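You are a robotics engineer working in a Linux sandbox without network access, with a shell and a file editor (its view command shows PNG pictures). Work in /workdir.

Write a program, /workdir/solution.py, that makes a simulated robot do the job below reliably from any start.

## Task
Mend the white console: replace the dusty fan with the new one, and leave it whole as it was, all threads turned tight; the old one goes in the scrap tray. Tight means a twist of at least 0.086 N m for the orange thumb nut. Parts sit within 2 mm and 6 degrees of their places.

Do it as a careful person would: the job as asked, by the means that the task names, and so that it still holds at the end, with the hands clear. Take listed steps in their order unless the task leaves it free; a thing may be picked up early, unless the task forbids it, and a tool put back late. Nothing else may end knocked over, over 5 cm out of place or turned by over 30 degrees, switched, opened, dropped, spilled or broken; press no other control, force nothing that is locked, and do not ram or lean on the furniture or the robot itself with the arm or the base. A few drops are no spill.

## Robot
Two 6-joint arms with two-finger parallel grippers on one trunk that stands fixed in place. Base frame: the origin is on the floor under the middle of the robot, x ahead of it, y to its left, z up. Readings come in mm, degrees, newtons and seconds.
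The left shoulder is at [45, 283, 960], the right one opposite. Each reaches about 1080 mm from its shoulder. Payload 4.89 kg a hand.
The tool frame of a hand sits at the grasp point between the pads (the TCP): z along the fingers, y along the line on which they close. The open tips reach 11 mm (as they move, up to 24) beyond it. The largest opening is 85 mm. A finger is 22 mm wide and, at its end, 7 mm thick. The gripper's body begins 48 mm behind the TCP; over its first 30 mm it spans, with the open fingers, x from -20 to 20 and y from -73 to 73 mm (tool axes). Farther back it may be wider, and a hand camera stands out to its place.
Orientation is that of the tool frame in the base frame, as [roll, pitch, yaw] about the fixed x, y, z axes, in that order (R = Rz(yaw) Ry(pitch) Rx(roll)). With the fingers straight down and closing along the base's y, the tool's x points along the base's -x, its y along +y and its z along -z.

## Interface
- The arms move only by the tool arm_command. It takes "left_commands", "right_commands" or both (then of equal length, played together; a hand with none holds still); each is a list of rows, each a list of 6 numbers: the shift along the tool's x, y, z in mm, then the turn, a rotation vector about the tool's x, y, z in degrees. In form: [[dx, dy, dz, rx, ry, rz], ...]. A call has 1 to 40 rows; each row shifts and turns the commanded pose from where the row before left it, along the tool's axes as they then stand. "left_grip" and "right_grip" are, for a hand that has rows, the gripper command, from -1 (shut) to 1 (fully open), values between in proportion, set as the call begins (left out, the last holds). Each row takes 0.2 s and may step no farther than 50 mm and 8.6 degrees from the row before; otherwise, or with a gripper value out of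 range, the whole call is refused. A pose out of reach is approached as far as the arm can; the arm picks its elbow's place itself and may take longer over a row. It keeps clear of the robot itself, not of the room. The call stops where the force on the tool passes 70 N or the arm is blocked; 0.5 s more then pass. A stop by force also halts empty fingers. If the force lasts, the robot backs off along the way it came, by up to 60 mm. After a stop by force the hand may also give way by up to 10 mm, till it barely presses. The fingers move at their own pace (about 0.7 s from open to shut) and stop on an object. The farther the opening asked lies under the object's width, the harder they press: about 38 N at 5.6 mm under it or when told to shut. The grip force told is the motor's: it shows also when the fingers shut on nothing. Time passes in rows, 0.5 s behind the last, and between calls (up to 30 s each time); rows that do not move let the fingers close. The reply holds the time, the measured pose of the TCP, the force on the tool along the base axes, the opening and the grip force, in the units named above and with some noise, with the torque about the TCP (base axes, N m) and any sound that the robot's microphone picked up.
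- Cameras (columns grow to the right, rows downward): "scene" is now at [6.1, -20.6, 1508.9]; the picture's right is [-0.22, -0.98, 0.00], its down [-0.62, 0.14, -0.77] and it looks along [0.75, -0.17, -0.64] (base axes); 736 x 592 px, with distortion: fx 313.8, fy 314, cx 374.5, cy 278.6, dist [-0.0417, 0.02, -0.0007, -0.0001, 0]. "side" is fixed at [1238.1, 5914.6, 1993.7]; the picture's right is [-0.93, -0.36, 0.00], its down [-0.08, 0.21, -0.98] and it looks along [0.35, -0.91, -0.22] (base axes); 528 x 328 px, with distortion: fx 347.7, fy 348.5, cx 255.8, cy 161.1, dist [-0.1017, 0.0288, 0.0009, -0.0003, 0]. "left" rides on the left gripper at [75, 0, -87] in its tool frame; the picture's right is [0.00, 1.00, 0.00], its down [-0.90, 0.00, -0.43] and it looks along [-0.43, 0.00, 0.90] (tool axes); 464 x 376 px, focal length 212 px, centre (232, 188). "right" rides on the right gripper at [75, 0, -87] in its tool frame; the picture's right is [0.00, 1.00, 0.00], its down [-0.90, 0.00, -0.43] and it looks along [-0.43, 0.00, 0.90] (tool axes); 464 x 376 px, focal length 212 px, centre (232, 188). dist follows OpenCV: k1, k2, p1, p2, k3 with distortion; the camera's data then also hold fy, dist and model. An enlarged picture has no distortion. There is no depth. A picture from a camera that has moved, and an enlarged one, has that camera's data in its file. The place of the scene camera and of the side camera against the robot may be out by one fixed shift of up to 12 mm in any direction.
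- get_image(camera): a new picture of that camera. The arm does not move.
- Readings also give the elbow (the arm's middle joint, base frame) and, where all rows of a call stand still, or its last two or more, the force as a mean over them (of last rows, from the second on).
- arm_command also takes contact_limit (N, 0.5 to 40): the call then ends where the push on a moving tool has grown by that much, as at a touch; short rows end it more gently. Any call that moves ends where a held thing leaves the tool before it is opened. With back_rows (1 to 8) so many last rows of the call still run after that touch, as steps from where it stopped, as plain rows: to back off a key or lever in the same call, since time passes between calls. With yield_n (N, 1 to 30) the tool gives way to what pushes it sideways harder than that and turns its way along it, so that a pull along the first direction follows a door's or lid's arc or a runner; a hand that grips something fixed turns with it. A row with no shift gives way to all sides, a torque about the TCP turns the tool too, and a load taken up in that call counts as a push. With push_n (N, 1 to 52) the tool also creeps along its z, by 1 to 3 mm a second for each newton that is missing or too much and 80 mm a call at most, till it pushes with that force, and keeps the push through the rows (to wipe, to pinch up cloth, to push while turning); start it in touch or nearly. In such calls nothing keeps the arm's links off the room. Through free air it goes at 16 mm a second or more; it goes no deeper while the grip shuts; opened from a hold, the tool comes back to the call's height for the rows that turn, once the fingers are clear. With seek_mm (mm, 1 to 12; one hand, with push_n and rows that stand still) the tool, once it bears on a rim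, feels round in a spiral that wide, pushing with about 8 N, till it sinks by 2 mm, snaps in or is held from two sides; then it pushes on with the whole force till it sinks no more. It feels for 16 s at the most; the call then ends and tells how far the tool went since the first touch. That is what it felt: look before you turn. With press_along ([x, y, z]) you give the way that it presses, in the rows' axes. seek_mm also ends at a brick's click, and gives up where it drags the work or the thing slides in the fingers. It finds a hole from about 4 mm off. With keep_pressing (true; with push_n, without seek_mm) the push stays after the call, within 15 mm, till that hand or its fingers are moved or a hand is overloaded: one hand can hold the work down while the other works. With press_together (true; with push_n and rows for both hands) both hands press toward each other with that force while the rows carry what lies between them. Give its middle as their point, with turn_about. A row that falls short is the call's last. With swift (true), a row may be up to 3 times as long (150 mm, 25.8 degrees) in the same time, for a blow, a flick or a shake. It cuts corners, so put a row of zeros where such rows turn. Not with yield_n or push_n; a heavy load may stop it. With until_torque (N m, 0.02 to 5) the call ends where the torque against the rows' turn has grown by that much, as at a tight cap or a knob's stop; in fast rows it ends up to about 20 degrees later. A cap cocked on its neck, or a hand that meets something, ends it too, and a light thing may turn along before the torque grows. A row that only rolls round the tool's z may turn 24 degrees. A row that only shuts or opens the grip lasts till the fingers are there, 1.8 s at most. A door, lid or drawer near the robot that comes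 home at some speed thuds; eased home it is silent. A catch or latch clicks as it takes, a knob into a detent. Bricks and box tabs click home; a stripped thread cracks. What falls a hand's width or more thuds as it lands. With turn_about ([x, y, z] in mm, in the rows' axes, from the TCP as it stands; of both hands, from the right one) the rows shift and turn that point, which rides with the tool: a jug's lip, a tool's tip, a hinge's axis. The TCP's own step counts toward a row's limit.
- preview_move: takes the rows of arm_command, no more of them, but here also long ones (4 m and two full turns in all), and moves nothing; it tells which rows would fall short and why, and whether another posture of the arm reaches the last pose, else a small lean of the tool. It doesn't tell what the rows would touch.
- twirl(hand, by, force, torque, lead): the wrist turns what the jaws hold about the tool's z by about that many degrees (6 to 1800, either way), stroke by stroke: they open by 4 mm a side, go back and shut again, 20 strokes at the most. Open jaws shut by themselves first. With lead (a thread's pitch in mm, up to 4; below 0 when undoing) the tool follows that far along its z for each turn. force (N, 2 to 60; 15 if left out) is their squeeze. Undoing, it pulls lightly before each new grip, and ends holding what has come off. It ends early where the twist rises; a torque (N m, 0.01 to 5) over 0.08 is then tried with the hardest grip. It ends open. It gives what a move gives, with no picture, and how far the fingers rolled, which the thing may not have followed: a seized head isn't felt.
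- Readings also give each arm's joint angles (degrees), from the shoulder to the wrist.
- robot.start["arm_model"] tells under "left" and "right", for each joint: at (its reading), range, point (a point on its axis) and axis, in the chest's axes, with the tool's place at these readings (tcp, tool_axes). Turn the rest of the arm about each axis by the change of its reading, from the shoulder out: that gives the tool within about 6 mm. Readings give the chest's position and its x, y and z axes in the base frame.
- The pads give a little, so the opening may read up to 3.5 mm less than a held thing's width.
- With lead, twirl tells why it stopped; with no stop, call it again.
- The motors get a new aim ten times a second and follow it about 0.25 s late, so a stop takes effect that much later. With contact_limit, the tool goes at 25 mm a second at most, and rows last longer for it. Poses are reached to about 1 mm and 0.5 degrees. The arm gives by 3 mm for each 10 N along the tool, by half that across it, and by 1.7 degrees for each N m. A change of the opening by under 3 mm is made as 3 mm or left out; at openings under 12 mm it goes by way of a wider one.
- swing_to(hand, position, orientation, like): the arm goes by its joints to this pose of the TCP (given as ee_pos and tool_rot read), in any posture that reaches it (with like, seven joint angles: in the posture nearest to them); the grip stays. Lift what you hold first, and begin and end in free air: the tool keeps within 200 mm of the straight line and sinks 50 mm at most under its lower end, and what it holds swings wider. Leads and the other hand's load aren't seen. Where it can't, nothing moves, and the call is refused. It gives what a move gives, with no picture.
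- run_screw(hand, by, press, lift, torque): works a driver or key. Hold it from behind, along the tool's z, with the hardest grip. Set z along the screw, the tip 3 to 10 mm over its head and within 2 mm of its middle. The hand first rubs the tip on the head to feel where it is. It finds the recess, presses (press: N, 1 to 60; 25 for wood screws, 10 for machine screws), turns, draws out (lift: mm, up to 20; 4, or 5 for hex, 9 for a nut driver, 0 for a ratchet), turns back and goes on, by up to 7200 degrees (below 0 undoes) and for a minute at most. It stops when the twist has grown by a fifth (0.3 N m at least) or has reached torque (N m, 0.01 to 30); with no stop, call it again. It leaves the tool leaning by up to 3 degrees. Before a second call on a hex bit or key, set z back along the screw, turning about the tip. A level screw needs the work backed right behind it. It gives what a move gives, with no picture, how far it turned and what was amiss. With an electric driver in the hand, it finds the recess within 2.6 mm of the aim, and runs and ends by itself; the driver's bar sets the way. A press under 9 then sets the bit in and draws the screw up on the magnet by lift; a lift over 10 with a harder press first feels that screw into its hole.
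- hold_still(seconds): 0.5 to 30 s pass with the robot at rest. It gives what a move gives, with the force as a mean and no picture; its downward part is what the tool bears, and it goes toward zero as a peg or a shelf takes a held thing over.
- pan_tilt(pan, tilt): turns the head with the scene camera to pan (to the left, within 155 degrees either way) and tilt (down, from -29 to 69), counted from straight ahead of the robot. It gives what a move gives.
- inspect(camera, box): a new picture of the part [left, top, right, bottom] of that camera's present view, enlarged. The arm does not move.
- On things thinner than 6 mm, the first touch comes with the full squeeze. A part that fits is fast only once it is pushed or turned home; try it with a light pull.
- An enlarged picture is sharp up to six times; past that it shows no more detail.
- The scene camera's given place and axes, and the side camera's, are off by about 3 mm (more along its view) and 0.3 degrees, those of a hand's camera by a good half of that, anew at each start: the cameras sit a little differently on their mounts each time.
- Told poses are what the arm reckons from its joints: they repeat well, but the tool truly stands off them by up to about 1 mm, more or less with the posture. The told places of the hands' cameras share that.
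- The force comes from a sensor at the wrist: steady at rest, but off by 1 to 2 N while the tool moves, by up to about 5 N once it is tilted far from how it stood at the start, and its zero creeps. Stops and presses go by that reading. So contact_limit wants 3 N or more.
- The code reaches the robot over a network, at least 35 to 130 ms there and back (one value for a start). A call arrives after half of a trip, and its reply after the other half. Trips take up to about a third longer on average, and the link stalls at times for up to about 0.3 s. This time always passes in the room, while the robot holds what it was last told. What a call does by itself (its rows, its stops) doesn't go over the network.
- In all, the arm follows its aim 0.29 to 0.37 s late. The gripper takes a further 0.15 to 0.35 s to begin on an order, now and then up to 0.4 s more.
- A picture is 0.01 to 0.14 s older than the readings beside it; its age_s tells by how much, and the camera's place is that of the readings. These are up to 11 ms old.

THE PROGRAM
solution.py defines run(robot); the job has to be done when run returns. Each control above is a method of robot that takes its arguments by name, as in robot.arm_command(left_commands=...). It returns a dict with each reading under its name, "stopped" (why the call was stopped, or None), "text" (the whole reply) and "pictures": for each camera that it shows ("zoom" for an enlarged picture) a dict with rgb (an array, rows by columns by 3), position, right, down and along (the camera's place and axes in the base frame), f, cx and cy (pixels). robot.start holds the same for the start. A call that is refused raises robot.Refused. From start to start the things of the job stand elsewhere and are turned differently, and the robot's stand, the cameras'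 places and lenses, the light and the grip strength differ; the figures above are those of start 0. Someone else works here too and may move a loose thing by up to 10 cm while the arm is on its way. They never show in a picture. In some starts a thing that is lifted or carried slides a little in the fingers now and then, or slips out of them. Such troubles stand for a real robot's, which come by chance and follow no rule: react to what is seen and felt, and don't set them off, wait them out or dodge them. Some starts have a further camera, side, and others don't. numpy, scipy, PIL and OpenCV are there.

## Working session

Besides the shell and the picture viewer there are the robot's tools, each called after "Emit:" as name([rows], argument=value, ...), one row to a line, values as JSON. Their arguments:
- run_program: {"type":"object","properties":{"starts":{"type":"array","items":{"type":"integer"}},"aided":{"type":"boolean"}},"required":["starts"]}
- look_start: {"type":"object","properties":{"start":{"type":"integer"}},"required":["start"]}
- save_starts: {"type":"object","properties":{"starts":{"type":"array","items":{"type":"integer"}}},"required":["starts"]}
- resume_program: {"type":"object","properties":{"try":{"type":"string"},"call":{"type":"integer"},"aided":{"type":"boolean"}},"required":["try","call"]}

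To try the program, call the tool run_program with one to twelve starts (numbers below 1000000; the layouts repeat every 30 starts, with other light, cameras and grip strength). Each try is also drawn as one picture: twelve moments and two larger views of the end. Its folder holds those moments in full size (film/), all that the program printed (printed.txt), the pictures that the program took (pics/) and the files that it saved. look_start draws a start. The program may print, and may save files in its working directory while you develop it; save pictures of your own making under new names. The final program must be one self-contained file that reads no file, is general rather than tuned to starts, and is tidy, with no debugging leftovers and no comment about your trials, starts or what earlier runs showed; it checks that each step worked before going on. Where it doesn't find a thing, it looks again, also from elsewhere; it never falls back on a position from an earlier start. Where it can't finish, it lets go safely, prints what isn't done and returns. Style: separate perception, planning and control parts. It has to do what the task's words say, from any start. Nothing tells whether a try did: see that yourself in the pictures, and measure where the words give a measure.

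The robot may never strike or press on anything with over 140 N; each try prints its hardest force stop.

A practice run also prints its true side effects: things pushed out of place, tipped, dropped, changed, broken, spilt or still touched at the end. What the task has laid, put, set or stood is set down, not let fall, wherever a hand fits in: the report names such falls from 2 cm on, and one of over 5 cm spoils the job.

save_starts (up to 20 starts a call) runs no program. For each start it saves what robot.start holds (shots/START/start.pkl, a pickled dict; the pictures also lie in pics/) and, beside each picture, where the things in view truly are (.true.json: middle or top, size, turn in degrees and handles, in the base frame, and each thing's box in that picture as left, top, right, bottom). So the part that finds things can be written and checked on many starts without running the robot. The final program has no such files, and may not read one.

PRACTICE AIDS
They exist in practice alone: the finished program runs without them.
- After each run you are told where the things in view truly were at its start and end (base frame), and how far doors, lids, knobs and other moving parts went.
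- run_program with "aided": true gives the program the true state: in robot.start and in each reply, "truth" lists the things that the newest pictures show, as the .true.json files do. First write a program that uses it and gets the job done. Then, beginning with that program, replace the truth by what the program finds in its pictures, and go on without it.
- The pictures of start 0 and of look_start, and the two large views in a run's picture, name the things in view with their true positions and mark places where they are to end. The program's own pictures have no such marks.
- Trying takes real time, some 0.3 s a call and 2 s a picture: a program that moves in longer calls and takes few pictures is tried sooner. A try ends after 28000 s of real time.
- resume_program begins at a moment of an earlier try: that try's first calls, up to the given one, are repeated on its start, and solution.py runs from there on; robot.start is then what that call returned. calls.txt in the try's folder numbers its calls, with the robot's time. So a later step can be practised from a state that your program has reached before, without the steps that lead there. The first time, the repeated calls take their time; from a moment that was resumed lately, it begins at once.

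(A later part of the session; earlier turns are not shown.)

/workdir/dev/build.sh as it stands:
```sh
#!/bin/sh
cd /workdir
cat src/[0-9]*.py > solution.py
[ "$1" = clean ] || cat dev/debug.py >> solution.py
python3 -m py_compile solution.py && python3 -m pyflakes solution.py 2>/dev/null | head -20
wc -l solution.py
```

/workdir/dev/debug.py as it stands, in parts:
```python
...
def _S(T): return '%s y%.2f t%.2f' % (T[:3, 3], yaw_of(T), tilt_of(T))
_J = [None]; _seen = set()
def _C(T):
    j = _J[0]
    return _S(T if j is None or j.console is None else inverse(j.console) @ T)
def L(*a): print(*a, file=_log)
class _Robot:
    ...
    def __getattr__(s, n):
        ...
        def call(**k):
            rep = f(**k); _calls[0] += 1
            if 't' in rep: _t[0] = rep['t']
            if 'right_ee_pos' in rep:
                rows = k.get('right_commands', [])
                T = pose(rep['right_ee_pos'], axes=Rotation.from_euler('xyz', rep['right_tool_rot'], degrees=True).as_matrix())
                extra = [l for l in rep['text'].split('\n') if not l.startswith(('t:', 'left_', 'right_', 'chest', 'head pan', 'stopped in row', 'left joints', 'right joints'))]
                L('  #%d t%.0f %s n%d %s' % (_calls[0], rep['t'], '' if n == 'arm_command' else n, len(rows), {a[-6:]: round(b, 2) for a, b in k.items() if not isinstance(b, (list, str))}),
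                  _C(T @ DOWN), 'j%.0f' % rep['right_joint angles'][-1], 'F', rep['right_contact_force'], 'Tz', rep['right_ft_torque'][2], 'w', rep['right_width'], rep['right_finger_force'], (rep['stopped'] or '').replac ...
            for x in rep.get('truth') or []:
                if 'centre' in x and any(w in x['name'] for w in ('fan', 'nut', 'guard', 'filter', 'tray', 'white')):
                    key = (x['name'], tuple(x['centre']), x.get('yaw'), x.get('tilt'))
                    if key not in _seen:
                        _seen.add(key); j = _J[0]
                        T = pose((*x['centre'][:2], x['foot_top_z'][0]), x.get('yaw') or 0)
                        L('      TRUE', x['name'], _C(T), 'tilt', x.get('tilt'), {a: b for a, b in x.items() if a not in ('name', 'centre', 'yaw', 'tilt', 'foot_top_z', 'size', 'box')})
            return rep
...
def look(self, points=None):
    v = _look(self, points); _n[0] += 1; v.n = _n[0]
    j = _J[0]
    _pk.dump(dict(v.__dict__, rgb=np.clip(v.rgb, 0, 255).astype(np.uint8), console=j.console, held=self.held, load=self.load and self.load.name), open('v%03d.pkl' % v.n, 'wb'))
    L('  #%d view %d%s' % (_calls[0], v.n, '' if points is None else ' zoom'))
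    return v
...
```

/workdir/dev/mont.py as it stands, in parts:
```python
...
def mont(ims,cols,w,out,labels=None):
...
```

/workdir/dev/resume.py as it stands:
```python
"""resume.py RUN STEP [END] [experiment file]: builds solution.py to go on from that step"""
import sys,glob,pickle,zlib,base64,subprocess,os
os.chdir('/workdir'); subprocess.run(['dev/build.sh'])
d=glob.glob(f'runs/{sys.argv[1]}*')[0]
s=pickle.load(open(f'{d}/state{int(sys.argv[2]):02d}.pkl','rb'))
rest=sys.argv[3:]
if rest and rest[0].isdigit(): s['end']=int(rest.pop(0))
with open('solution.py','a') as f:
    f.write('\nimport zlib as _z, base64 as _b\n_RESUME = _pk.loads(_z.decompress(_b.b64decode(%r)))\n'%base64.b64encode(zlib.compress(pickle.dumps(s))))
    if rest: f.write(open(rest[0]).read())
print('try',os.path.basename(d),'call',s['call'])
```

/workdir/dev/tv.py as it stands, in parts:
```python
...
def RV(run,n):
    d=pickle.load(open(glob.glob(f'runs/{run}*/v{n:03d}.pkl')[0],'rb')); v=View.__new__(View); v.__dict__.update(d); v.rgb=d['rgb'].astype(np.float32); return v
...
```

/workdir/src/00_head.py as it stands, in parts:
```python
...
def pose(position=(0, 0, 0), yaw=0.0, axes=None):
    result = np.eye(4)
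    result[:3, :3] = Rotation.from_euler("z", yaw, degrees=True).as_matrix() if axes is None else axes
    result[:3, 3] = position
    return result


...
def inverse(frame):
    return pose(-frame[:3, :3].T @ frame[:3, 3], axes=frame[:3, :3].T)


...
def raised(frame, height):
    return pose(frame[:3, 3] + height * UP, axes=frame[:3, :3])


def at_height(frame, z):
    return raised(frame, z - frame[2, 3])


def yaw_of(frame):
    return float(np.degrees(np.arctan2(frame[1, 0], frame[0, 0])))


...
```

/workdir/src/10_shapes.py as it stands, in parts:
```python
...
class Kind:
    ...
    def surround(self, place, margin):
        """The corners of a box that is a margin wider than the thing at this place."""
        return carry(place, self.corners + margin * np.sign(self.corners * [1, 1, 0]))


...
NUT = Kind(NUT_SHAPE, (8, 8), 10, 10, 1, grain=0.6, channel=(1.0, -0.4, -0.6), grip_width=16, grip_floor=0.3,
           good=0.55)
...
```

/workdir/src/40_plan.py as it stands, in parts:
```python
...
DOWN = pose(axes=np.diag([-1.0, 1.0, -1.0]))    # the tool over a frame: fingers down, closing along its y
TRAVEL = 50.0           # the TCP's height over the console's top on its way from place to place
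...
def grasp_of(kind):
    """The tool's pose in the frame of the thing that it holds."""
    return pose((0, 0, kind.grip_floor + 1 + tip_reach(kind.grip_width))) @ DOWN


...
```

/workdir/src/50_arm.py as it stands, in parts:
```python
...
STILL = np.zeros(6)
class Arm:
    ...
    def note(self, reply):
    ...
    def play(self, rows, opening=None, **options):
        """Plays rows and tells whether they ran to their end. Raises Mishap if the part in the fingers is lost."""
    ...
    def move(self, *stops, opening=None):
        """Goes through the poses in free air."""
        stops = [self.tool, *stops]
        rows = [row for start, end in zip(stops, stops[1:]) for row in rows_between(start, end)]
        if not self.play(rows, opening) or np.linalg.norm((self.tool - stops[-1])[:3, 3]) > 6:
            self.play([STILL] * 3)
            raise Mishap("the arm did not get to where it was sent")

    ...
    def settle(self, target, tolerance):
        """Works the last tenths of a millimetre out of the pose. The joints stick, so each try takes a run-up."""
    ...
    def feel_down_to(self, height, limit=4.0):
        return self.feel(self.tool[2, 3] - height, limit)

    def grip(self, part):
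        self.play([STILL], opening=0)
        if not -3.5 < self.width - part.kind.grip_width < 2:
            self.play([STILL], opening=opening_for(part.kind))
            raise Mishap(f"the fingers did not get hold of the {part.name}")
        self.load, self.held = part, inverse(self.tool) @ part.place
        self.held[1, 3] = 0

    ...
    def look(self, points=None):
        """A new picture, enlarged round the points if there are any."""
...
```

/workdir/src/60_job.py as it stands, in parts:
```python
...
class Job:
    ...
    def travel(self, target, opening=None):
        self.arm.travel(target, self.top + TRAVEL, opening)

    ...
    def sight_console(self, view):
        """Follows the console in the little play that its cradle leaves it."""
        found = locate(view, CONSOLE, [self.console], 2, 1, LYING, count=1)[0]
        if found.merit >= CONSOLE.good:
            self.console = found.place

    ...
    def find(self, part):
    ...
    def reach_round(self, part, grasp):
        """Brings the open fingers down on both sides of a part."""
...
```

View /workdir/dev/t.png

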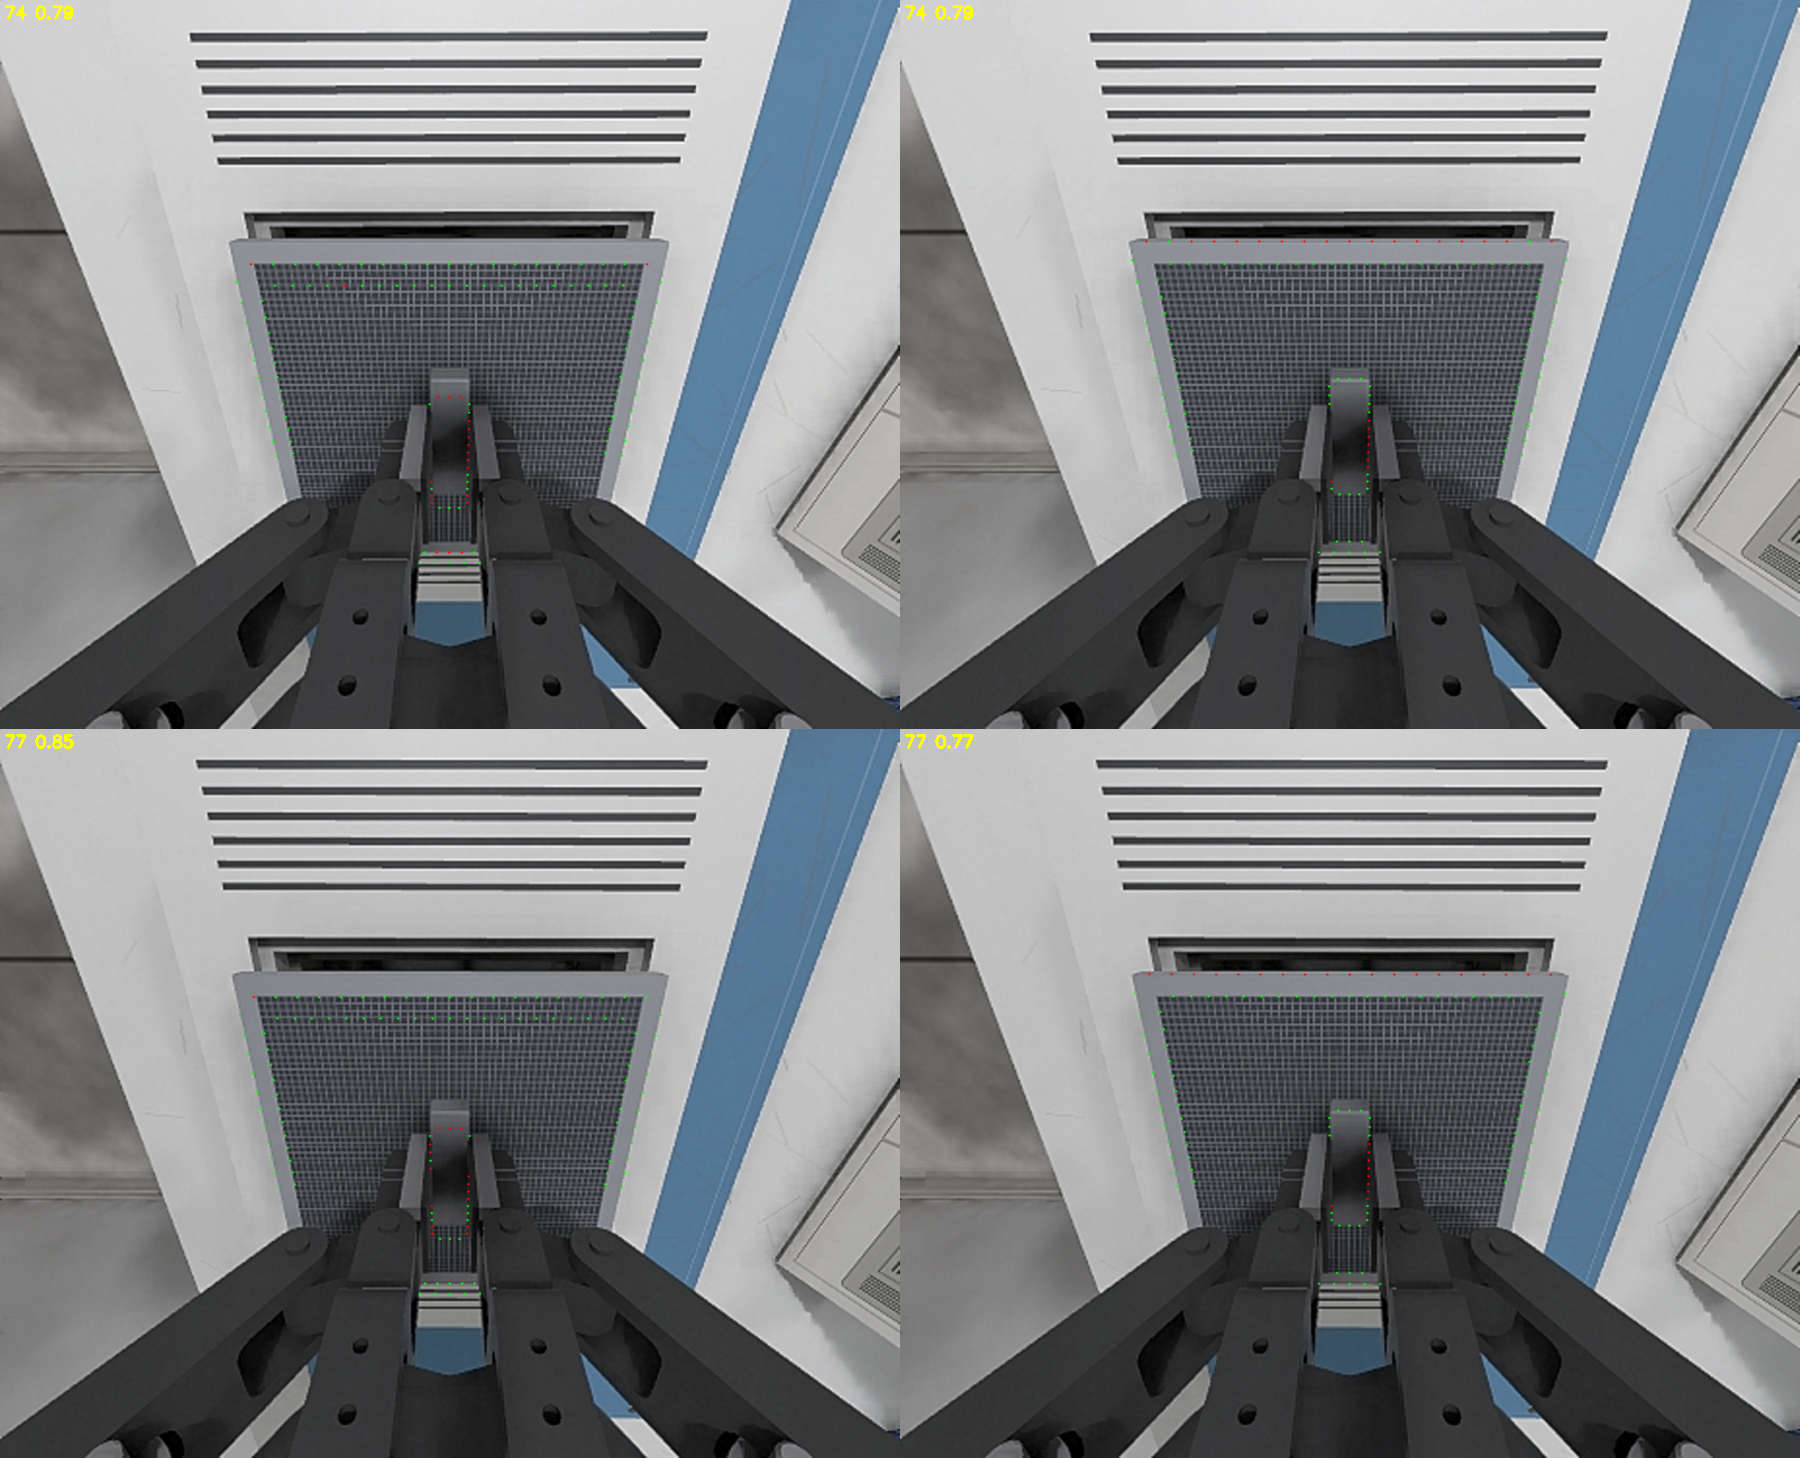

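```bash
cd /workdir && dev/lg 020_start5 | grep -A1 "^survey" | head -3; sed -n '/^survey/,/STEP 2/p' runs/020_start5/log.txt | tail -2; grep -n "did not get to" runs/020_start5/log.txt | head -1;  awk '/lay_aside Mishap the arm/{exit} {print}' runs/020_start5/log.txt | tail -12 | cut -c1-420; grep "console \[" runs/020_start5/log.txt | head -2
```

```text
survey  t27 #14
    fit v4 FAN [-267.8   -71.15  -68.05] y-30.32 t0.71 vs guess [-102.13  -69.66   10.18    0.04    0.73  -30.32] q [0.95, 0.95, 0.95, 0.76] seen 0.63 1.8s
    [('hatch', '[-428. -120.  -78.] y0.00 t0.00'), ('dust filter', '[-424.   16.  -78.] y0.00 t0.00'), ('guard', '[-176.  -12.  -68.] y0.00 t0.00'), ('first nut', '[-160.  -84.  -68.] y0.00 t0.00'), ('second nut', '[ -60. -160.  -78.] y0.00 t0.00')] [-206.95  100.59  -89.24] y-89.77 t2.28 [-267.8   -71.15  -68.05] y-30.32 t0.71
STEP 2 call 19
222:!! set_down Mishap the arm did not get to where it was sent
      TRUE orange thumb nut [24.14 24.96 24.78] y-23.13 t0.11 tilt 0 {}
  #109 t233  n5 {} [ -60.64 -160.28   48.69] y-0.03 t0.41 j49 F [-0.2, 0.8, -0.1] Tz 0.0 w 14.8 44.9 
      TRUE orange thumb nut [ -61.28 -160.85   23.69] y-23.13 t0.11 tilt 0 {}
measure_held  t233 #109
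  #110 view 15 zoom
    fit v15 NUT [ -60.53 -160.55   23.02] y-0.04 t0.25 vs guess [-0.14 -0.4   0.    0.   -0.    0.  ] q [0.67, 0.26, 0.13] seen 0.63 0.0s
    held [-0.14 -0.4   0.    0.   -0.    0.  ]
set_down  t233 #110
  #111 t234  n2 {} [ -60.44 -160.17   46.39] y-0.03 t0.33 j49 F [-0.8, 0.3, 0.2] Tz 0.0 w 14.8 44.8  right hand out of reach, approached as far as the arm can: row 1 (row 1: the arm would meet the robot's body; short by 33.0 mm and 0.0 degrees)
      TRUE orange thumb nut [ -61.28 -160.84   21.69] y-23.13 t0.11 tilt 0 {}
  #112 t235  n3 {} [ -60.44 -160.17   46.49] y-0.03 t0.33 j49 F [-0.7, 0.4, 0.1] Tz 0.0 w 14.8 44.8 
!! set_down Mishap the arm did not get to where it was sent
      TRUE white console [ 425. -480.  750.] y-90.00 t0.00 tilt 0 {}
   console [ 424.97 -479.78  818.3 ] y-89.91 t0.06 cam [-1.13  0.82 -1.89 -0.04 -0.04 -0.01] bal [1.06 1.13 1.24]
```

```bash
cd /workdir && dev/full 020_start7 'STEP 12' 'zzz' 250 | head -75
```

```text
STEP 12 call 428
put_in dust filter t722 #428
take dust filter t722 #428
find dust filter t722 #428
  #429 t725  n9 {'t_grip': 1.0} [-416.52   15.59   50.46] y0.01 t0.16 j93 F [-0.4, 0.0, 0.2] Tz 0.03 w 85.1 0.1 
    fit v60 FILTER [-416.37   16.6   -76.04] y0.05 t0.29 vs guess [-0.32  0.27  1.12 -0.01 -0.39  0.08] q [0.77, 0.77, 0.55, 0.54] seen 1.00 0.9s
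close_on dust filter t725 #430
  #431 t727  n2 {'t_grip': -0.46} [-415.49   16.38  -32.84] y0.01 t0.31 j93 F [-0.4, -0.3, 0.4] Tz 0.02 w 23.2 0.0 
  #432 t729  n3 {'_limit': 6} [-415.8    16.08  -44.54] y0.01 t0.40 j93 F [-0.2, -0.3, 0.9] Tz 0.03 w 23.2 0.1 
  #433 t730  n1 {'t_grip': -1.0} [-415.87   16.01  -44.44] y0.01 t0.40 j93 F [-0.5, -0.3, 1.2] Tz 0.03 w 12.0 39.9 
      TRUE dust filter [-416.29   15.61  -76.64] y0.11 t0.15 tilt 0 {}
    held [-0.43  0.   -0.22  0.3  -0.    0.04]
  #434 t731  n2 {'_limit': 20} [-415.79   16.09  -40.34] y0.01 t0.40 j93 F [-0.6, 0.1, 0.3] Tz 0.01 w 12.0 39.6 
      TRUE dust filter [-416.28   15.61  -72.64] y0.11 t0.15 tilt 0 {}
  #435 t732  n2 {} [-415.75   16.79   50.36] y0.01 t0.40 j93 F [-0.1, -0.1, 0.2] Tz 0.0 w 12.0 39.8 
      TRUE dust filter [-416.09   15.75   18.36] y0.11 t0.15 tilt 0 {}
lower_into_seat dust filter t732 #435
  #436 t735  n9 {} [ 1.05  1.33 50.12] y0.11 t0.12 j65 F [-0.3, 0.0, 0.1] Tz 0.02 w 12.0 39.7 
      TRUE dust filter [ 1.12  0.99 13.52] y0.11 t0.15 tilt 0 {}
measure_held  t735 #437
    fit v61 FILTER [ 0.06 -1.86 19.48] y0.08 t0.33 vs guess [-1.29 -3.15  0.89 -0.06  0.41 -0.11] q [0.7, 0.68, 0.54] seen 0.62 0.1s
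    fit v61 FILTER [ 1.43  1.01 13.92] y0.03 t0.29 vs guess [-0.1  -0.3  -1.69 -0.07  5.88 -0.16] q [0.78, 0.7, 0.66, 0.53] seen 0.65 0.5s
    held [-1.72 -3.15  0.65  0.24  0.41 -0.06]
    fit v61 CONSOLE [ 0.19 -0.18 -0.01] y0.00 t0.02 vs guess [ 0.19 -0.18 -0.01  0.    0.02  0.  ] q [1.0] seen 0.50 0.1s
  #438 t736  n1 {} [ 2.01  3.25 30.83] y0.11 t0.31 j65 F [-1.2, -1.4, 5.7] Tz 0.04 w 12.0 40.2 
      TRUE dust filter [ 1.59  3.27 -6.47] y0.11 t0.14 tilt 0 {}
  #439 t738  n3 {} [ 1.09  3.18 28.13] y-0.19 t0.58 j65 F [-0.3, -0.1, 0.3] Tz 0.02 w 0.0 29.0 stopped in row 3 the held thing left the tool
      TRUE dust filter [ -1.25   0.41 -17.46] y0.11 t0.14 tilt 0 {}
!! lower_into_seat Mishap the dust filter slipped out of the fingers
!! put_in Mishap the dust filter slipped out of the fingers
put_in dust filter t738 #439
take dust filter t738 #439
find dust filter t738 #439
  #440 t739  n3 {} [  1.11   3.32 159.63] y-0.19 t0.63 j65 F [-0.2, -0.1, 0.4] Tz 0.01 w 0.0 28.6 
  #441 t740  n1 {'t_grip': 1.0} [ -0.23   0.13 160.14] y-0.19 t0.10 j65 F [-0.4, 0.2, 0.2] Tz 0.03 w 85.1 0.1 
    fit v62 FILTER [ -0.46   0.45 -17.46] y90.16 t0.96 vs guess [37.07  2.41 60.54 -0.04 -1.22 90.15] q [0.87, 0.83, 0.8, 0.75] seen 1.00 3.9s
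  #443 t747  n11 {'t_grip': 1.0} [-0.07 -0.11 50.34] y-89.69 t0.58 j155 F [0.2, 0.1, 0.5] Tz 0.03 w 85.1 0.0 
    fit v63 FILTER [ -0.23   6.54 -16.86] y-89.99 t0.62 vs guess [-6.08  0.25  1.15 -0.19  0.64 -0.15] q [0.48, 0.47, 0.45, 0.45] seen 1.00 0.8s
  #445 t749  n1 {'t_grip': 1.0} [ 3.49 -9.3  50.14] y-89.59 t0.35 j154 F [0.1, 0.0, 0.5] Tz 0.02 w 85.1 0.1 
    fit v64 FILTER [ 15.48  -9.88 -75.46] y-89.95 t1.20 vs guess [-0.14 12.42  2.56 -1.08 -0.1  -0.28] q [0.72, 0.67, 0.62, 0.55] seen 1.00 0.9s
close_on dust filter t749 #446
  #447 t751  n3 {'t_grip': -0.46} [15.02 -9.61 16.32] y-89.99 t0.81 j154 F [1.6, -0.9, 0.8] Tz 0.02 w 52.9 0.1 stopped in row 3 the force on the tool passed its limit at 70 N (the readings are from after the stop) stops so far: 1, the hardest at 70 N
      TRUE dust filter [ -1.95  -0.29 -17.46] y0.11 t0.14 tilt 0 {}
  #448 t753  n3 {} [14.95 -9.4  16.22] y-89.99 t0.32 j154 F [-0.3, -0.1, 0.6] Tz 0.03 w 58.8 0.0  stops so far: 1, the hardest at 70 N
!! close_on Mishap the arm did not get to where it was sent
!! take Mishap the arm did not get to where it was sent
!! put_in Mishap the arm did not get to where it was sent
put_in dust filter t753 #448
take dust filter t753 #448
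find dust filter t753 #448
  #449 t754  n1 {'t_grip': 1.0} [ 15.65 -10.12  50.02] y-89.99 t0.32 j154 F [0.0, 0.3, 0.1] Tz 0.01 w 84.8 0.0  stops so far: 1, the hardest at 70 N
    fit v65 FILTER [  8.42  -2.6  -75.66] y-89.96 t0.75 vs guess [-7.29 -7.06  2.36  0.08  0.84 -0.01] q [0.62, 0.57, 0.51, 0.5] seen 1.00 0.9s
close_on dust filter t754 #450
  #451 t756  n3 {'t_grip': -0.46} [ 9.15 -2.76 18.82] y-89.99 t0.28 j154 F [1.5, -0.3, 1.7] Tz 0.03 w 42.0 0.1 stopped in row 3 the force on the tool passed its limit at 70 N (the readings are from after the stop) stops so far: 2, the hardest at 70 N
      TRUE dust filter [ -1.25  -1.   -17.46] y0.11 t0.14 tilt 0 {}
  #452 t758  n3 {} [ 8.65 -2.98 18.23] y-89.99 t0.36 j154 F [0.6, -0.7, 4.2] Tz 0.01 w 45.6 0.3  stops so far: 2, the hardest at 70 N
!! close_on Mishap the arm did not get to where it was sent
!! take Mishap the arm did not get to where it was sent
!! put_in Mishap the arm did not get to where it was sent
put_in dust filter t758 #452
take dust filter t758 #452
find dust filter t758 #452
  #453 t759  n1 {'t_grip': 1.0} [ 8.28 -1.79 49.52] y-89.99 t0.50 j154 F [-0.2, -0.3, -0.1] Tz -0.02 w 85.1 0.0  stops so far: 2, the hardest at 70 N
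    fit v66 FILTER [  2.19   1.21 -71.77] y-90.06 t11.11 vs guess [ -3.81  -6.24   6.24 -11.01  -0.05  -0.11] q [0.65, 0.62, 0.6, 0.57] seen 1.00 0.9s
close_on dust filter t759 #454
  #455 t763  n8 {} [ 8.28 -1.94 49.52] y90.31 t0.21 j-26 F [-0.5, 0.2, 0.4] Tz 0.02 w 85.1 0.0  stops so far: 2, the hardest at 70 N
  #456 t764  n3 {'t_grip': -0.46} [14.58  2.27 20.21] y89.71 t0.41 j-26 F [2.3, -2.0, 6.9] Tz 0.01 w 30.5 0.1 stopped in row 3 the force on the tool passed its limit at 70 N (the readings are from after the stop) stops so far: 3, the hardest at 70 N
  #457 t765  n3 {} [14.79  2.05 16.61] y89.71 t0.28 j-26 F [0.5, -1.1, 2.5] Tz 0.06 w 53.5 0.0  stops so far: 3, the hardest at 70 N
!! close_on Mishap the arm did not get to where it was sent
!! take Mishap the arm did not get to where it was sent
!! put_in Mishap the arm did not get to where it was sent
put_in dust filter t765 #457
take dust filter t765 #457
find dust filter t765 #457
  #458 t767  n1 {'t_grip': 1.0} [14.64  1.89 49.51] y89.71 t0.28 j-26 F [-0.1, -0.1, 0.2] Tz -0.01 w 85.1 0.0  stops so far: 3, the hardest at 70 N
```

```bash
cd /workdir && python3 - <<'E'
exec(open('dev/tv.py').read())
ims=[];L=[]
for run,n in (('020_start0',10),('020_start0',12),('020_start0',15),('020_start7',60),('020_start7',61),('020_start7',62),('020_start7',63),('020_start10',73),('020_start10',79)):
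    v=RV(run,n); ims.append(np.clip(255*(v.rgb[:,:,::-1]/255)**.8,0,255).astype(np.uint8)); L.append('%s %d'%(run,n))
mont(ims,3,620,'dev/t.png',L)
E
```

```text
(no output)
```

View /workdir/dev/t.png

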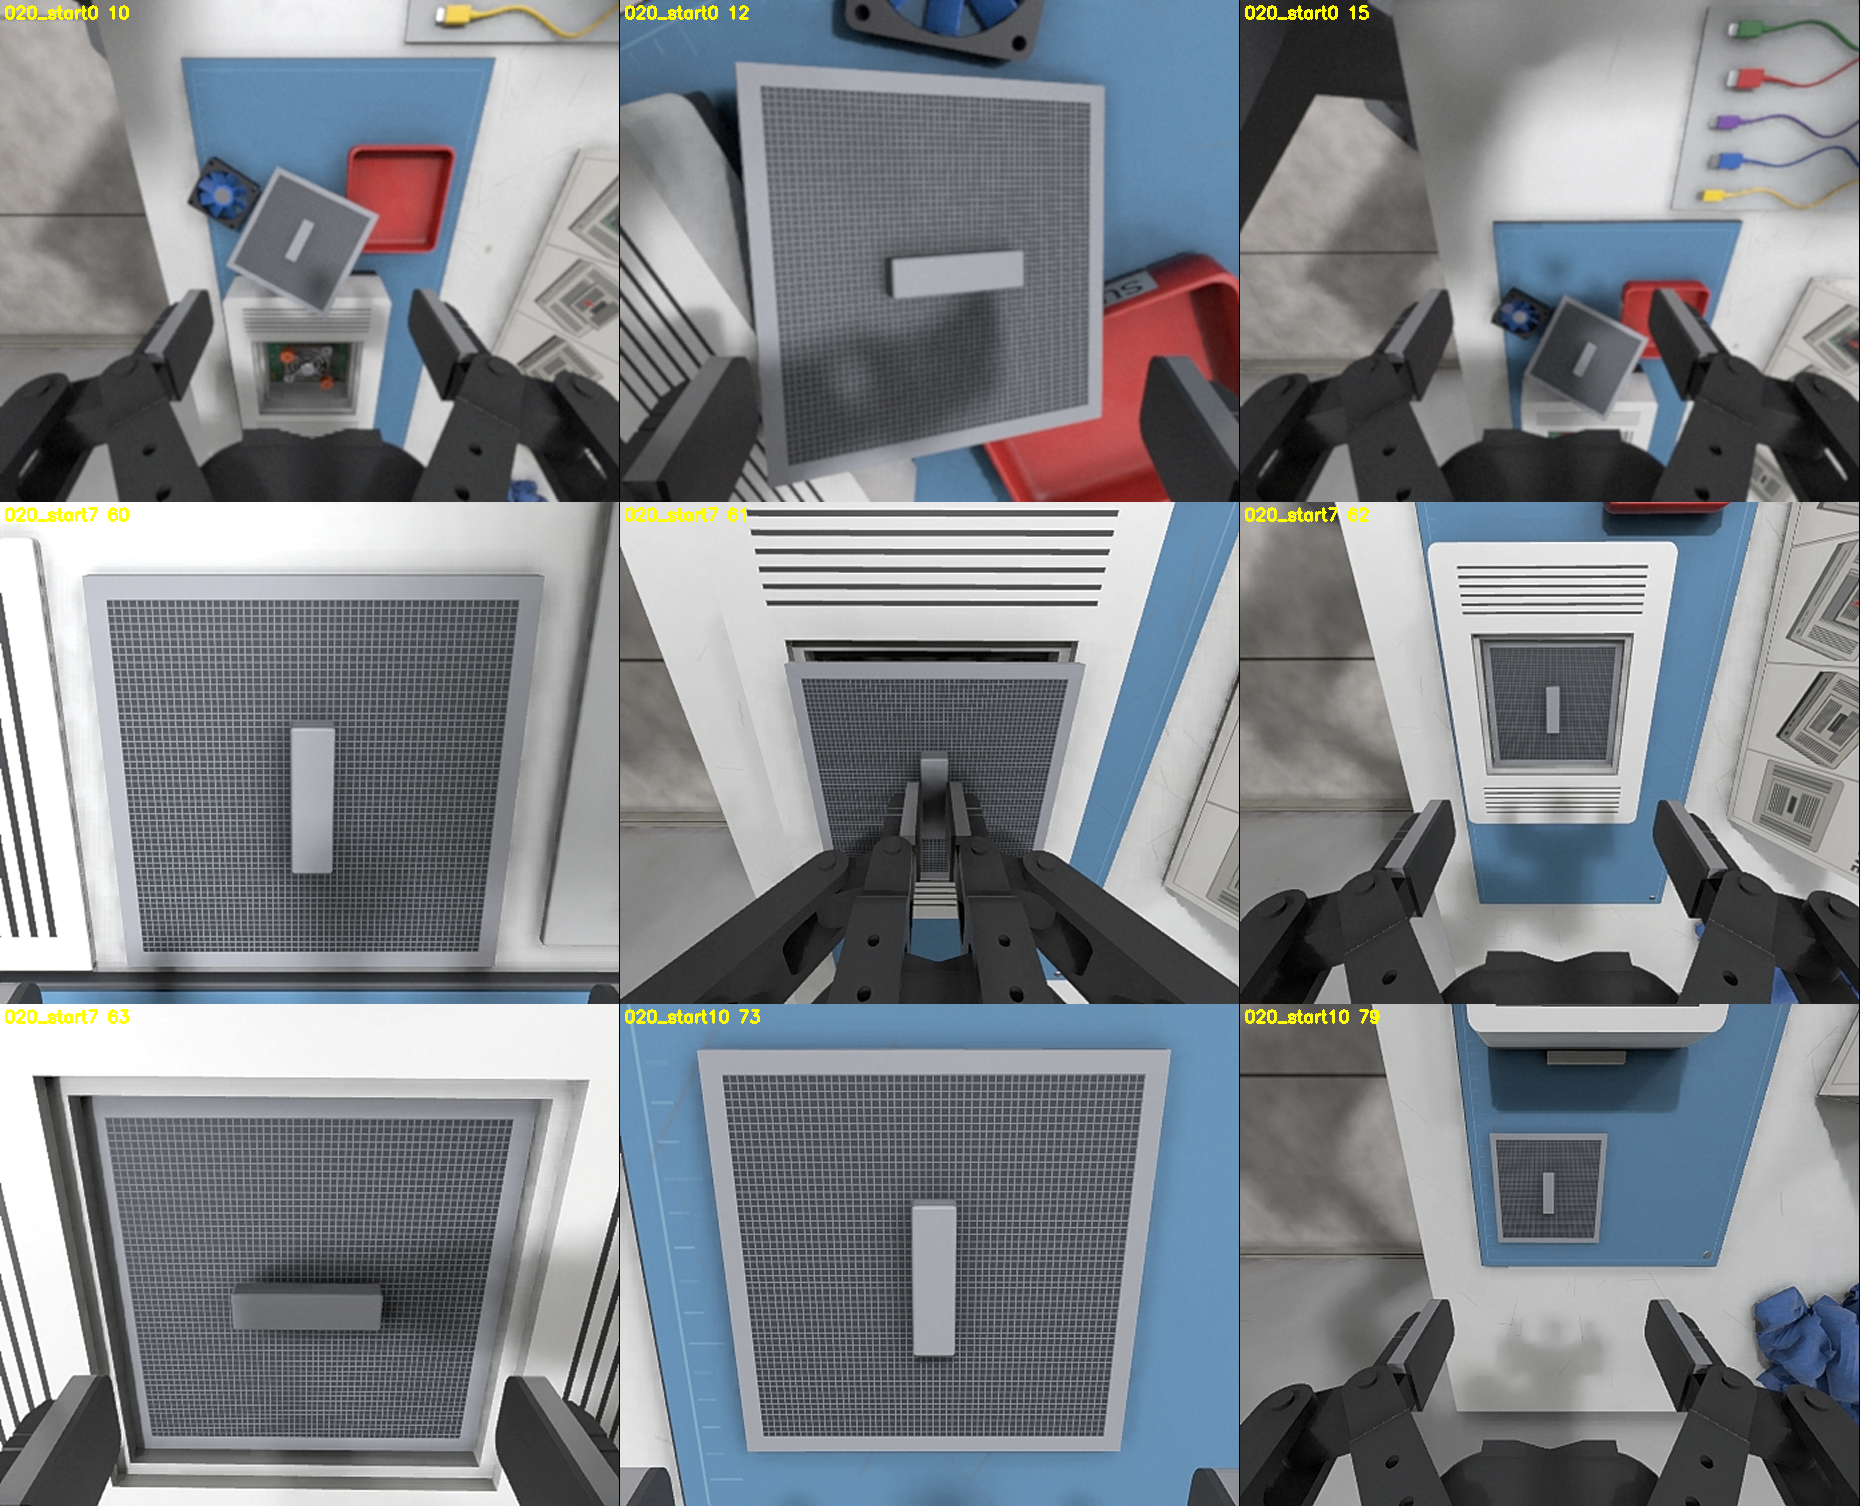

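```bash
cd /workdir && python3 - <<'E'
s=open('dev/debug.py').read()
s=s.replace("""            for x in rep.get('truth') or []:
""","""            if rep.get('truth'): _T[0] = rep['truth']
            for x in rep.get('truth') or []:
""")
s=s.replace("_J = [None]; _seen = set()","_J = [None]; _seen = set(); _T = [None]")
s=s.replace("held=self.held, load=","truth=_T[0], held=self.held, load=")
open('dev/debug.py','w').write(s)
E
mkdir -p dev/ex; cat > dev/ex/nutgrip.py <<'E'
def _EXPERIMENT(job):
    arm=job.arm; nut=job.nuts[1]; rng=np.random.default_rng(1)
    job.find(nut)
    grasp=nut.place@grasp_of(NUT)
    job.reach_round(nut,grasp)
    def true():
        c=[x for x in _T[0] if 'thumb nut' in x['name']]
        x=min(c,key=lambda x:np.hypot(*(np.array(x['centre'][:2])-arm.tool[:2,3])))
        return x
    for k in range(36):
        mode=k%4
        turn=rng.uniform(-25,25); dy=rng.uniform(-.7,.7)
        x=true(); goal=pose((*x['centre'][:2],grasp[2,3]),yaw_of(grasp@DOWN)+turn)@pose((0,dy,0))@DOWN
        arm.move(goal); z0=true()['foot_top_z'][0]
        if mode==1: arm.play([STILL],opening=17.5)
        if mode==2: arm.play([STILL],opening=16)
        if mode==3: arm.play([STILL],opening=13)
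        a=true(); w=arm.width
        arm.play([STILL],opening=0)
        b=true()
        print('mode',mode,'tip %.1f'%(arm.tool[2,3]-24.3-job.top+68),'stage',w,a['foot_top_z'][0]-z0,a['tilt'],'shut',arm.width,b['foot_top_z'][0]-z0,b['tilt'])
        arm.play([STILL],opening=27)
E
python3 dev/resume.py 020_start10 10 dev/ex/nutgrip.py
```

```text
1435 solution.py
try 020_start10 call 188
```

Emit:
resume_program(try="020_start10", call=188, aided=true)

```text
start 10: the program ran to its end; ended at 516 s after 144 calls; force stops 0; side effects: none; picture: runs/021_start10/film.png
truly, at the start (base frame, mm): new fan middle [509.0, 61.0, 757.0], turned 16.0 degrees; fan hatch middle [746.0, -4.0, 821.0], turned -45.0 degrees; scrap top [661.0, 216.0, 754.0], turned -45.0 degrees; yellow small plug middle [569.0, 358.0, 749.0], turned 135.0 degrees; scrap tray middle [661.0, 216.0, 762.0], turned -45.0 degrees; blue flat plug middle [548.0, 391.0, 749.0], turned 135.0 degrees; white console middle [746.0, -4.0, 784.0], turned -45.0 degrees; purple small plug middle [513.0, 410.0, 749.0], turned 135.0 degrees; yellow lead middle [669.0, 458.0, 747.0]; red flat plug middle [493.0, 443.0, 749.0], turned 135.0 degrees; blue lead middle [649.0, 492.0, 747.0]; purple lead middle [613.0, 510.0, 747.0]; lead mat middle [617.0, 514.0, 742.0], turned -45.0 degrees; green small plug middle [459.0, 463.0, 749.0], turned 135.0 degrees; console work board middle [767.0, 18.0, 749.0], turned -45.0 degrees; red lead middle [594.0, 544.0, 747.0]
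truly, at the end (base frame, mm): new fan middle [746.0, -4.0, 783.0], turned -45.0 degrees; fan guard middle [746.0, -4.0, 796.0], turned -45.0 degrees; dust filter middle [902.0, -205.0, 757.0], turned -45.0 degrees; orange thumb nut middle [584.0, 68.0, 755.0], turned -114.0 degrees; orange thumb nut middle [580.0, 124.0, 755.0], turned -96.0 degrees; fan hatch middle [430.0, 298.0, 749.0], turned -45.0 degrees; dusty fan middle [658.0, 218.0, 761.0], turned -45.0 degrees; scrap top [661.0, 216.0, 754.0], turned -45.0 degrees; scrap tray middle [661.0, 216.0, 762.0], turned -45.0 degrees; white console middle [746.0, -4.0, 784.0], turned -45.0 degrees; console work board middle [767.0, 18.0, 749.0], turned -45.0 degrees; yellow small plug middle [569.0, 358.0, 749.0], turned 135.0 degrees; blue flat plug middle [548.0, 391.0, 749.0], turned 135.0 degrees; purple small plug middle [513.0, 410.0, 749.0], turned 135.0 degrees; red flat plug middle [493.0, 443.0, 749.0], turned 135.0 degrees; yellow lead middle [669.0, 458.0, 747.0]
mode 0 tip 1.4 stage 27.2 0.0 0 shut 17.2 0.0 15
mode 1 tip 0.6 stage 17.6 0.0 0 shut 15.2 1.0 0
mode 2 tip 1.7 stage 16.4 0.0 6 shut 14.8 2.0 1
mode 3 tip 0.8 stage 16.8 0.0 7 shut 16.8 0.0 7
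mode 0 tip 1.7 stage 27.2 0.0 0 shut 15.6 0.0 3
mode 1 tip 1.1 stage 17.2 -1.0 11 shut 15.2 2.0 2
mode 2 tip 1.0 stage 16.8 0.0 9 shut 16.8 0.0 9
mode 3 tip 1.7 stage 16.4 0.0 4 shut 16.4 0.0 4
mode 0 tip 1.7 stage 26.8 0.0 0 shut 16.0 1.0 2
mode 1 tip 0.6 stage 17.6 0.0 0 shut 16.0 0.0 2
mode 2 tip 1.7 stage 15.6 0.0 0 shut 14.8 0.0 0
mode 3 tip 1.1 stage 17.2 0.0 15 shut 17.2 0.0 15
mode 0 tip 1.5 stage 27.6 0.0 0 shut 15.6 1.0 1
mode 1 tip 1.4 stage 17.6 0.0 0 shut 15.6 0.0 1
mode 2 tip 1.3 stage 17.2 0.0 12 shut 17.2 0.0 12
mode 3 tip 1.3 stage 15.6 1.0 2 shut 15.6 1.0 2
mode 0 tip 0.7 stage 27.2 0.0 0 shut 16.0 0.0 12
mode 1 tip 1.4 stage 17.6 0.0 0 shut 14.8 2.0 4
mode 2 tip 1.1 stage 16.0 0.0 2 shut 16.0 0.0 1
mode 3 tip 1.6 stage 15.2 2.0 3 shut 15.2 2.0 3
mode 0 tip 1.7 stage 26.8 0.0 0 shut 15.2 0.0 0
mode 1 tip 1.0 stage 17.2 0.0 0 shut 15.2 0.0 3
mode 2 tip 1.8 stage 16.0 0.0 0 shut 15.6 0.0 0
mode 3 tip 1.6 stage 14.8 0.0 2 shut 14.8 0.0 2
mode 0 tip 0.2 stage 26.8 0.0 0 shut 15.6 2.0 3
mode 1 tip 0.8 stage 17.2 0.0 0 shut 16.0 0.0 1
mode 2 tip 1.2 stage 16.0 0.0 11 shut 14.8 0.0 4
mode 3 tip 1.5 stage 14.8 1.0 2 shut 14.8 1.0 2
mode 0 tip 1.6 stage 26.8 0.0 0 shut 16.4 0.0 16
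mode 1 tip 1.7 stage 18.0 0.0 0 shut 15.2 1.0 5
mode 2 tip 1.0 stage 16.8 -1.0 9 shut 16.8 -1.0 9
mode 3 tip 0.8 stage 14.8 2.0 2 shut 14.8 2.0 2
mode 0 tip 1.6 stage 26.8 0.0 0 shut 15.2 2.0 2
mode 1 tip 1.9 stage 18.0 0.0 0 shut 16.0 0.0 1
mode 2 tip 0.7 stage 16.0 0.0 9 shut 14.8 3.0 2
mode 3 tip 1.8 stage 15.6 0.0 0 shut 15.6 0.0 0
time 516.3 calls 332 views 2
```

```bash
cd /workdir && cat > dev/ex/nutseek.py <<'E'
def _EXPERIMENT(job):
    arm=job.arm; nut=job.nuts[1]
    def true():
        c=[x for x in _T[0] if 'thumb nut' in x['name']]
        x=min(c,key=lambda x:np.hypot(*(np.array(x['centre'][:2])-arm.tool[:2,3])))
        return '%s tilt %s'%(_C(pose((*x['centre'][:2],x['foot_top_z'][0]))),x['tilt'])
    job.find(nut)
    job.reach_round(nut,nut.place@grasp_of(NUT))
    arm.play([STILL],opening=17.5); arm.grip(nut); print(true(),_C(arm.tool@DOWN))
    arm.move(at_height(arm.tool,job.top+TRAVEL))
    job.travel(at_height(job.console@nut.seat@inverse(arm.held),job.top+TRAVEL))
    job.sight_console(arm.look()); arm.look(NUT.surround(arm.tool@arm.held,8))
    seat=job.console@nut.seat
    for off in [(0,0),(.7,0),(-.7,0),(0,.7),(0,-.7),(1.4,0),(-1.4,0),(0,1.4),(0,-1.4),(2.1,0),(0,2.1),(-2.8,0)]:
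        tool=seat@pose((*off,0))@inverse(arm.held)
        arm.move(raised(tool,11)); arm.settle(raised(tool,11),.3)
        arm.feel_down_to(tool[2,3]-1,5)
        r=job.robot.arm_command(right_commands=[[0]*6]*2); arm.note(r)
        print(off,'at',(inverse(seat)@arm.tool@arm.held)[:3,3],r['right_contact_force'],true())
        if arm.tool[2,3]>tool[2,3]+6:
            t=r['t']; r=job.robot.arm_command(right_commands=[[0]*6]*2,push_n=6,seek_mm=3); arm.note(r)
            print('    seek %.0fs'%(r['t']-t),(inverse(seat)@arm.tool@arm.held)[:3,3],r['right_contact_force'],true(),r['stopped'],[l for l in r['text'].split('\n') if 'seek' in l or 'felt' in l or 'touch' in l])
        arm.move(at_height(arm.tool,tool[2,3]+11))
    arm.load=None
E
python3 dev/resume.py 020_start10 10 dev/ex/nutseek.py
```

```text
1435 solution.py
try 020_start10 call 188
```

Emit:
resume_program(try="020_start10", call=188, aided=true)

```text
start 10: the program ran to its end; ended at 469 s after 85 calls; force stops 0; side effects: gc nut1 is still touched; picture: runs/022_start10/film.png
truly, at the start (base frame, mm): new fan middle [509.0, 61.0, 757.0], turned 16.0 degrees; fan hatch middle [746.0, -4.0, 821.0], turned -45.0 degrees; scrap top [661.0, 216.0, 754.0], turned -45.0 degrees; yellow small plug middle [569.0, 358.0, 749.0], turned 135.0 degrees; scrap tray middle [661.0, 216.0, 762.0], turned -45.0 degrees; blue flat plug middle [548.0, 391.0, 749.0], turned 135.0 degrees; white console middle [746.0, -4.0, 784.0], turned -45.0 degrees; purple small plug middle [513.0, 410.0, 749.0], turned 135.0 degrees; yellow lead middle [669.0, 458.0, 747.0]; red flat plug middle [493.0, 443.0, 749.0], turned 135.0 degrees; blue lead middle [649.0, 492.0, 747.0]; purple lead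 middle [613.0, 510.0, 747.0]; lead mat middle [617.0, 514.0, 742.0], turned -45.0 degrees; green small plug middle [459.0, 463.0, 749.0], turned 135.0 degrees; console work board middle [767.0, 18.0, 749.0], turned -45.0 degrees; red lead middle [594.0, 544.0, 747.0]
truly, at the end (base frame, mm): new fan middle [745.0, -4.0, 783.0], turned -45.0 degrees; fan guard middle [745.0, -4.0, 796.0], turned -45.0 degrees; dust filter middle [902.0, -205.0, 757.0], turned -45.0 degrees; orange thumb nut middle [584.0, 68.0, 755.0], turned -114.0 degrees; orange thumb nut middle [780.0, -5.0, 998.0], turned -90.0 degrees; fan hatch middle [430.0, 298.0, 749.0], turned -45.0 degrees; dusty fan middle [658.0, 218.0, 761.0], turned -45.0 degrees; scrap top [661.0, 216.0, 754.0], turned -45.0 degrees; white console middle [745.0, -4.0, 784.0], turned -45.0 degrees; console work board middle [767.0, 18.0, 749.0], turned -45.0 degrees; scrap tray middle [661.0, 216.0, 762.0], turned -45.0 degrees; console leaflet middle [977.0, 276.0, 873.0], turned -54.0 degrees; green lead middle [559.0, 563.0, 747.0]; green small plug middle [459.0, 463.0, 749.0], turned 135.0 degrees
76  25.52 -20.31] y45.19 t0.07 tilt 0 stopped in row 2 (right hand): it sank and bears again, or is held from two sides; the commanded pose is now the measured one ['the right tool went since the first touch: [-1.5, 1.8, -3.9]']
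(-1.4, 0) at [-1.07 -0.33  7.1 ] [0.4, -0.5, 0.2] [ 23.34  25.51 -17.31] y45.19 t0.07 tilt 0
    seek 6s [-0.37  0.15  4.1 ] [-1.1, -0.9, 1.7] [ 24.76  25.52 -20.31] y45.19 t0.07 tilt 0 stopped in row 2 (right hand): it sank and bears again, or is held from two sides; the commanded pose is now the measured one ['the right tool went since the first touch: [0.8, 0.1, 0.0]']
(0, 1.4) at [0.52 0.9  7.9 ] [-0.8, 0.0, 0.3] [ 25.46  26.23 -16.31] y45.19 t0.07 tilt 0
    seek 5s [-0.53 -0.07  3.9 ] [0.9, 0.3, 0.8] [ 24.05  24.81 -20.31] y45.19 t0.07 tilt 0 stopped in row 2 (right hand): it sank and bears again, or is held from two sides; the commanded pose is now the measured one ['the right tool went since the first touch: [-1.6, -0.4, -3.9]']
(0, -1.4) at [-0.17 -0.99  7.1 ] [0.7, 0.8, -0.1] [ 24.76  24.11 -17.31] y45.19 t0.07 tilt 0
    seek 6s [-0.41 -0.08  3.71] [-0.1, -0.1, -0.5] [ 24.76  25.52 -20.31] y45.19 t0.07 tilt 1 stopped in row 2 (right hand): it sank and bears again, or is held from two sides; the commanded pose is now the measured one ['the right tool went since the first touch: [0.6, 0.9, 0.1]']
(2.1, 0) at [2.37 0.67 7.71] [-0.6, 0.1, 1.3] [ 26.87  26.23 -16.31] y45.19 t0.07 tilt 0
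    seek 8s [-0.39 -0.54  3.6 ] [1.2, 0.8, 0.9] [ 24.05  24.81 -20.31] y45.19 t0.07 tilt 0 stopped in row 2 (right hand): it sank and bears again, or is held from two sides; the commanded pose is now the measured one ['the right tool went since the first touch: [-3.0, 1.5, -3.8]']
(0, 2.1) at [0.38 2.41 7.61] [-0.4, -0.4, 0.5] [ 25.45  27.64 -16.31] y45.19 t0.07 tilt 0
    seek 7s [-0.67 -0.21  3.8 ] [0.6, 0.4, 0.6] [ 24.05  24.81 -20.31] y45.19 t0.07 tilt 0 stopped in row 2 (right hand): it sank and bears again, or is held from two sides; the commanded pose is now the measured one ['the right tool went since the first touch: [-2.7, -1.4, -3.9]']
(-2.8, 0) at [-2.8   0.01  7.5 ] [-0.1, 0.1, 0.8] [ 21.93  25.51 -16.31] y45.19 t0.07 tilt 0
    seek 7s [-0.67 -0.31  3.8 ] [0.7, 0.9, 1.5] [ 24.05  24.81 -20.31] y45.19 t0.07 tilt 0 stopped in row 2 (right hand): it sank and bears again, or is held from two sides; the commanded pose is now the measured one ['the right tool went since the first touch: [1.2, -2.0, -3.8]']
time 468.8 calls 273 views 4
```

```bash
cd /workdir && cut -c1-125 runs/022*/printed.txt; grep "seek" runs/022*/log.txt | cut -c1-260 | head -4
```

```text
[-209.44  -39.52  -67.35] y45.18 t0.07 tilt 1 [-208.08  -39.76  -41.85] y-0.92 t0.17
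(0, 0) at [0.1  0.52 4.  ] [0.4, 0.4, -0.2] [ 24.76  25.52 -20.31] y45.19 t0.07 tilt 0
(0.7, 0) at [0.2  0.29 3.8 ] [-0.5, -0.2, -0.6] [ 24.76  25.52 -20.31] y45.19 t0.07 tilt 0
(-0.7, 0) at [-0.04  0.34  4.1 ] [0.4, 0.9, 0.2] [ 24.76  25.52 -20.31] y45.19 t0.07 tilt 0
(0, 0.7) at [-0.04  0.19  3.9 ] [0.7, 0.1, 0.2] [ 24.76  25.52 -20.31] y45.19 t0.07 tilt 0
(0, -0.7) at [-0.06  0.03  4.  ] [3.0, 0.9, 0.0] [ 24.76  25.52 -20.31] y45.19 t0.07 tilt 0
(1.4, 0) at [ 2.1  -0.58  8.  ] [-0.4, -0.2, 0.8] [ 26.88  24.82 -16.31] y45.19 t0.07 tilt 0
    seek 7s [-0.36 -0.18  3.7 ] [0.9, 0.8, 0.5] [ 24.76  25.52 -20.31] y45.19 t0.07 tilt 0 stopped in row 2 (right hand): it 
(-1.4, 0) at [-1.07 -0.33  7.1 ] [0.4, -0.5, 0.2] [ 23.34  25.51 -17.31] y45.19 t0.07 tilt 0
    seek 6s [-0.37  0.15  4.1 ] [-1.1, -0.9, 1.7] [ 24.76  25.52 -20.31] y45.19 t0.07 tilt 0 stopped in row 2 (right hand): i
(0, 1.4) at [0.52 0.9  7.9 ] [-0.8, 0.0, 0.3] [ 25.46  26.23 -16.31] y45.19 t0.07 tilt 0
    seek 5s [-0.53 -0.07  3.9 ] [0.9, 0.3, 0.8] [ 24.05  24.81 -20.31] y45.19 t0.07 tilt 0 stopped in row 2 (right hand): it 
(0, -1.4) at [-0.17 -0.99  7.1 ] [0.7, 0.8, -0.1] [ 24.76  24.11 -17.31] y45.19 t0.07 tilt 0
    seek 6s [-0.41 -0.08  3.71] [-0.1, -0.1, -0.5] [ 24.76  25.52 -20.31] y45.19 t0.07 tilt 1 stopped in row 2 (right hand): 
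(2.1, 0) at [2.37 0.67 7.71] [-0.6, 0.1, 1.3] [ 26.87  26.23 -16.31] y45.19 t0.07 tilt 0
    seek 8s [-0.39 -0.54  3.6 ] [1.2, 0.8, 0.9] [ 24.05  24.81 -20.31] y45.19 t0.07 tilt 0 stopped in row 2 (right hand): it 
(0, 2.1) at [0.38 2.41 7.61] [-0.4, -0.4, 0.5] [ 25.45  27.64 -16.31] y45.19 t0.07 tilt 0
    seek 7s [-0.67 -0.21  3.8 ] [0.6, 0.4, 0.6] [ 24.05  24.81 -20.31] y45.19 t0.07 tilt 0 stopped in row 2 (right hand): it 
(-2.8, 0) at [-2.8   0.01  7.5 ] [-0.1, 0.1, 0.8] [ 21.93  25.51 -16.31] y45.19 t0.07 tilt 0
    seek 7s [-0.67 -0.31  3.8 ] [0.7, 0.9, 1.5] [ 24.05  24.81 -20.31] y45.19 t0.07 tilt 0 stopped in row 2 (right hand): it 
time 468.8 calls 273 views 4
```

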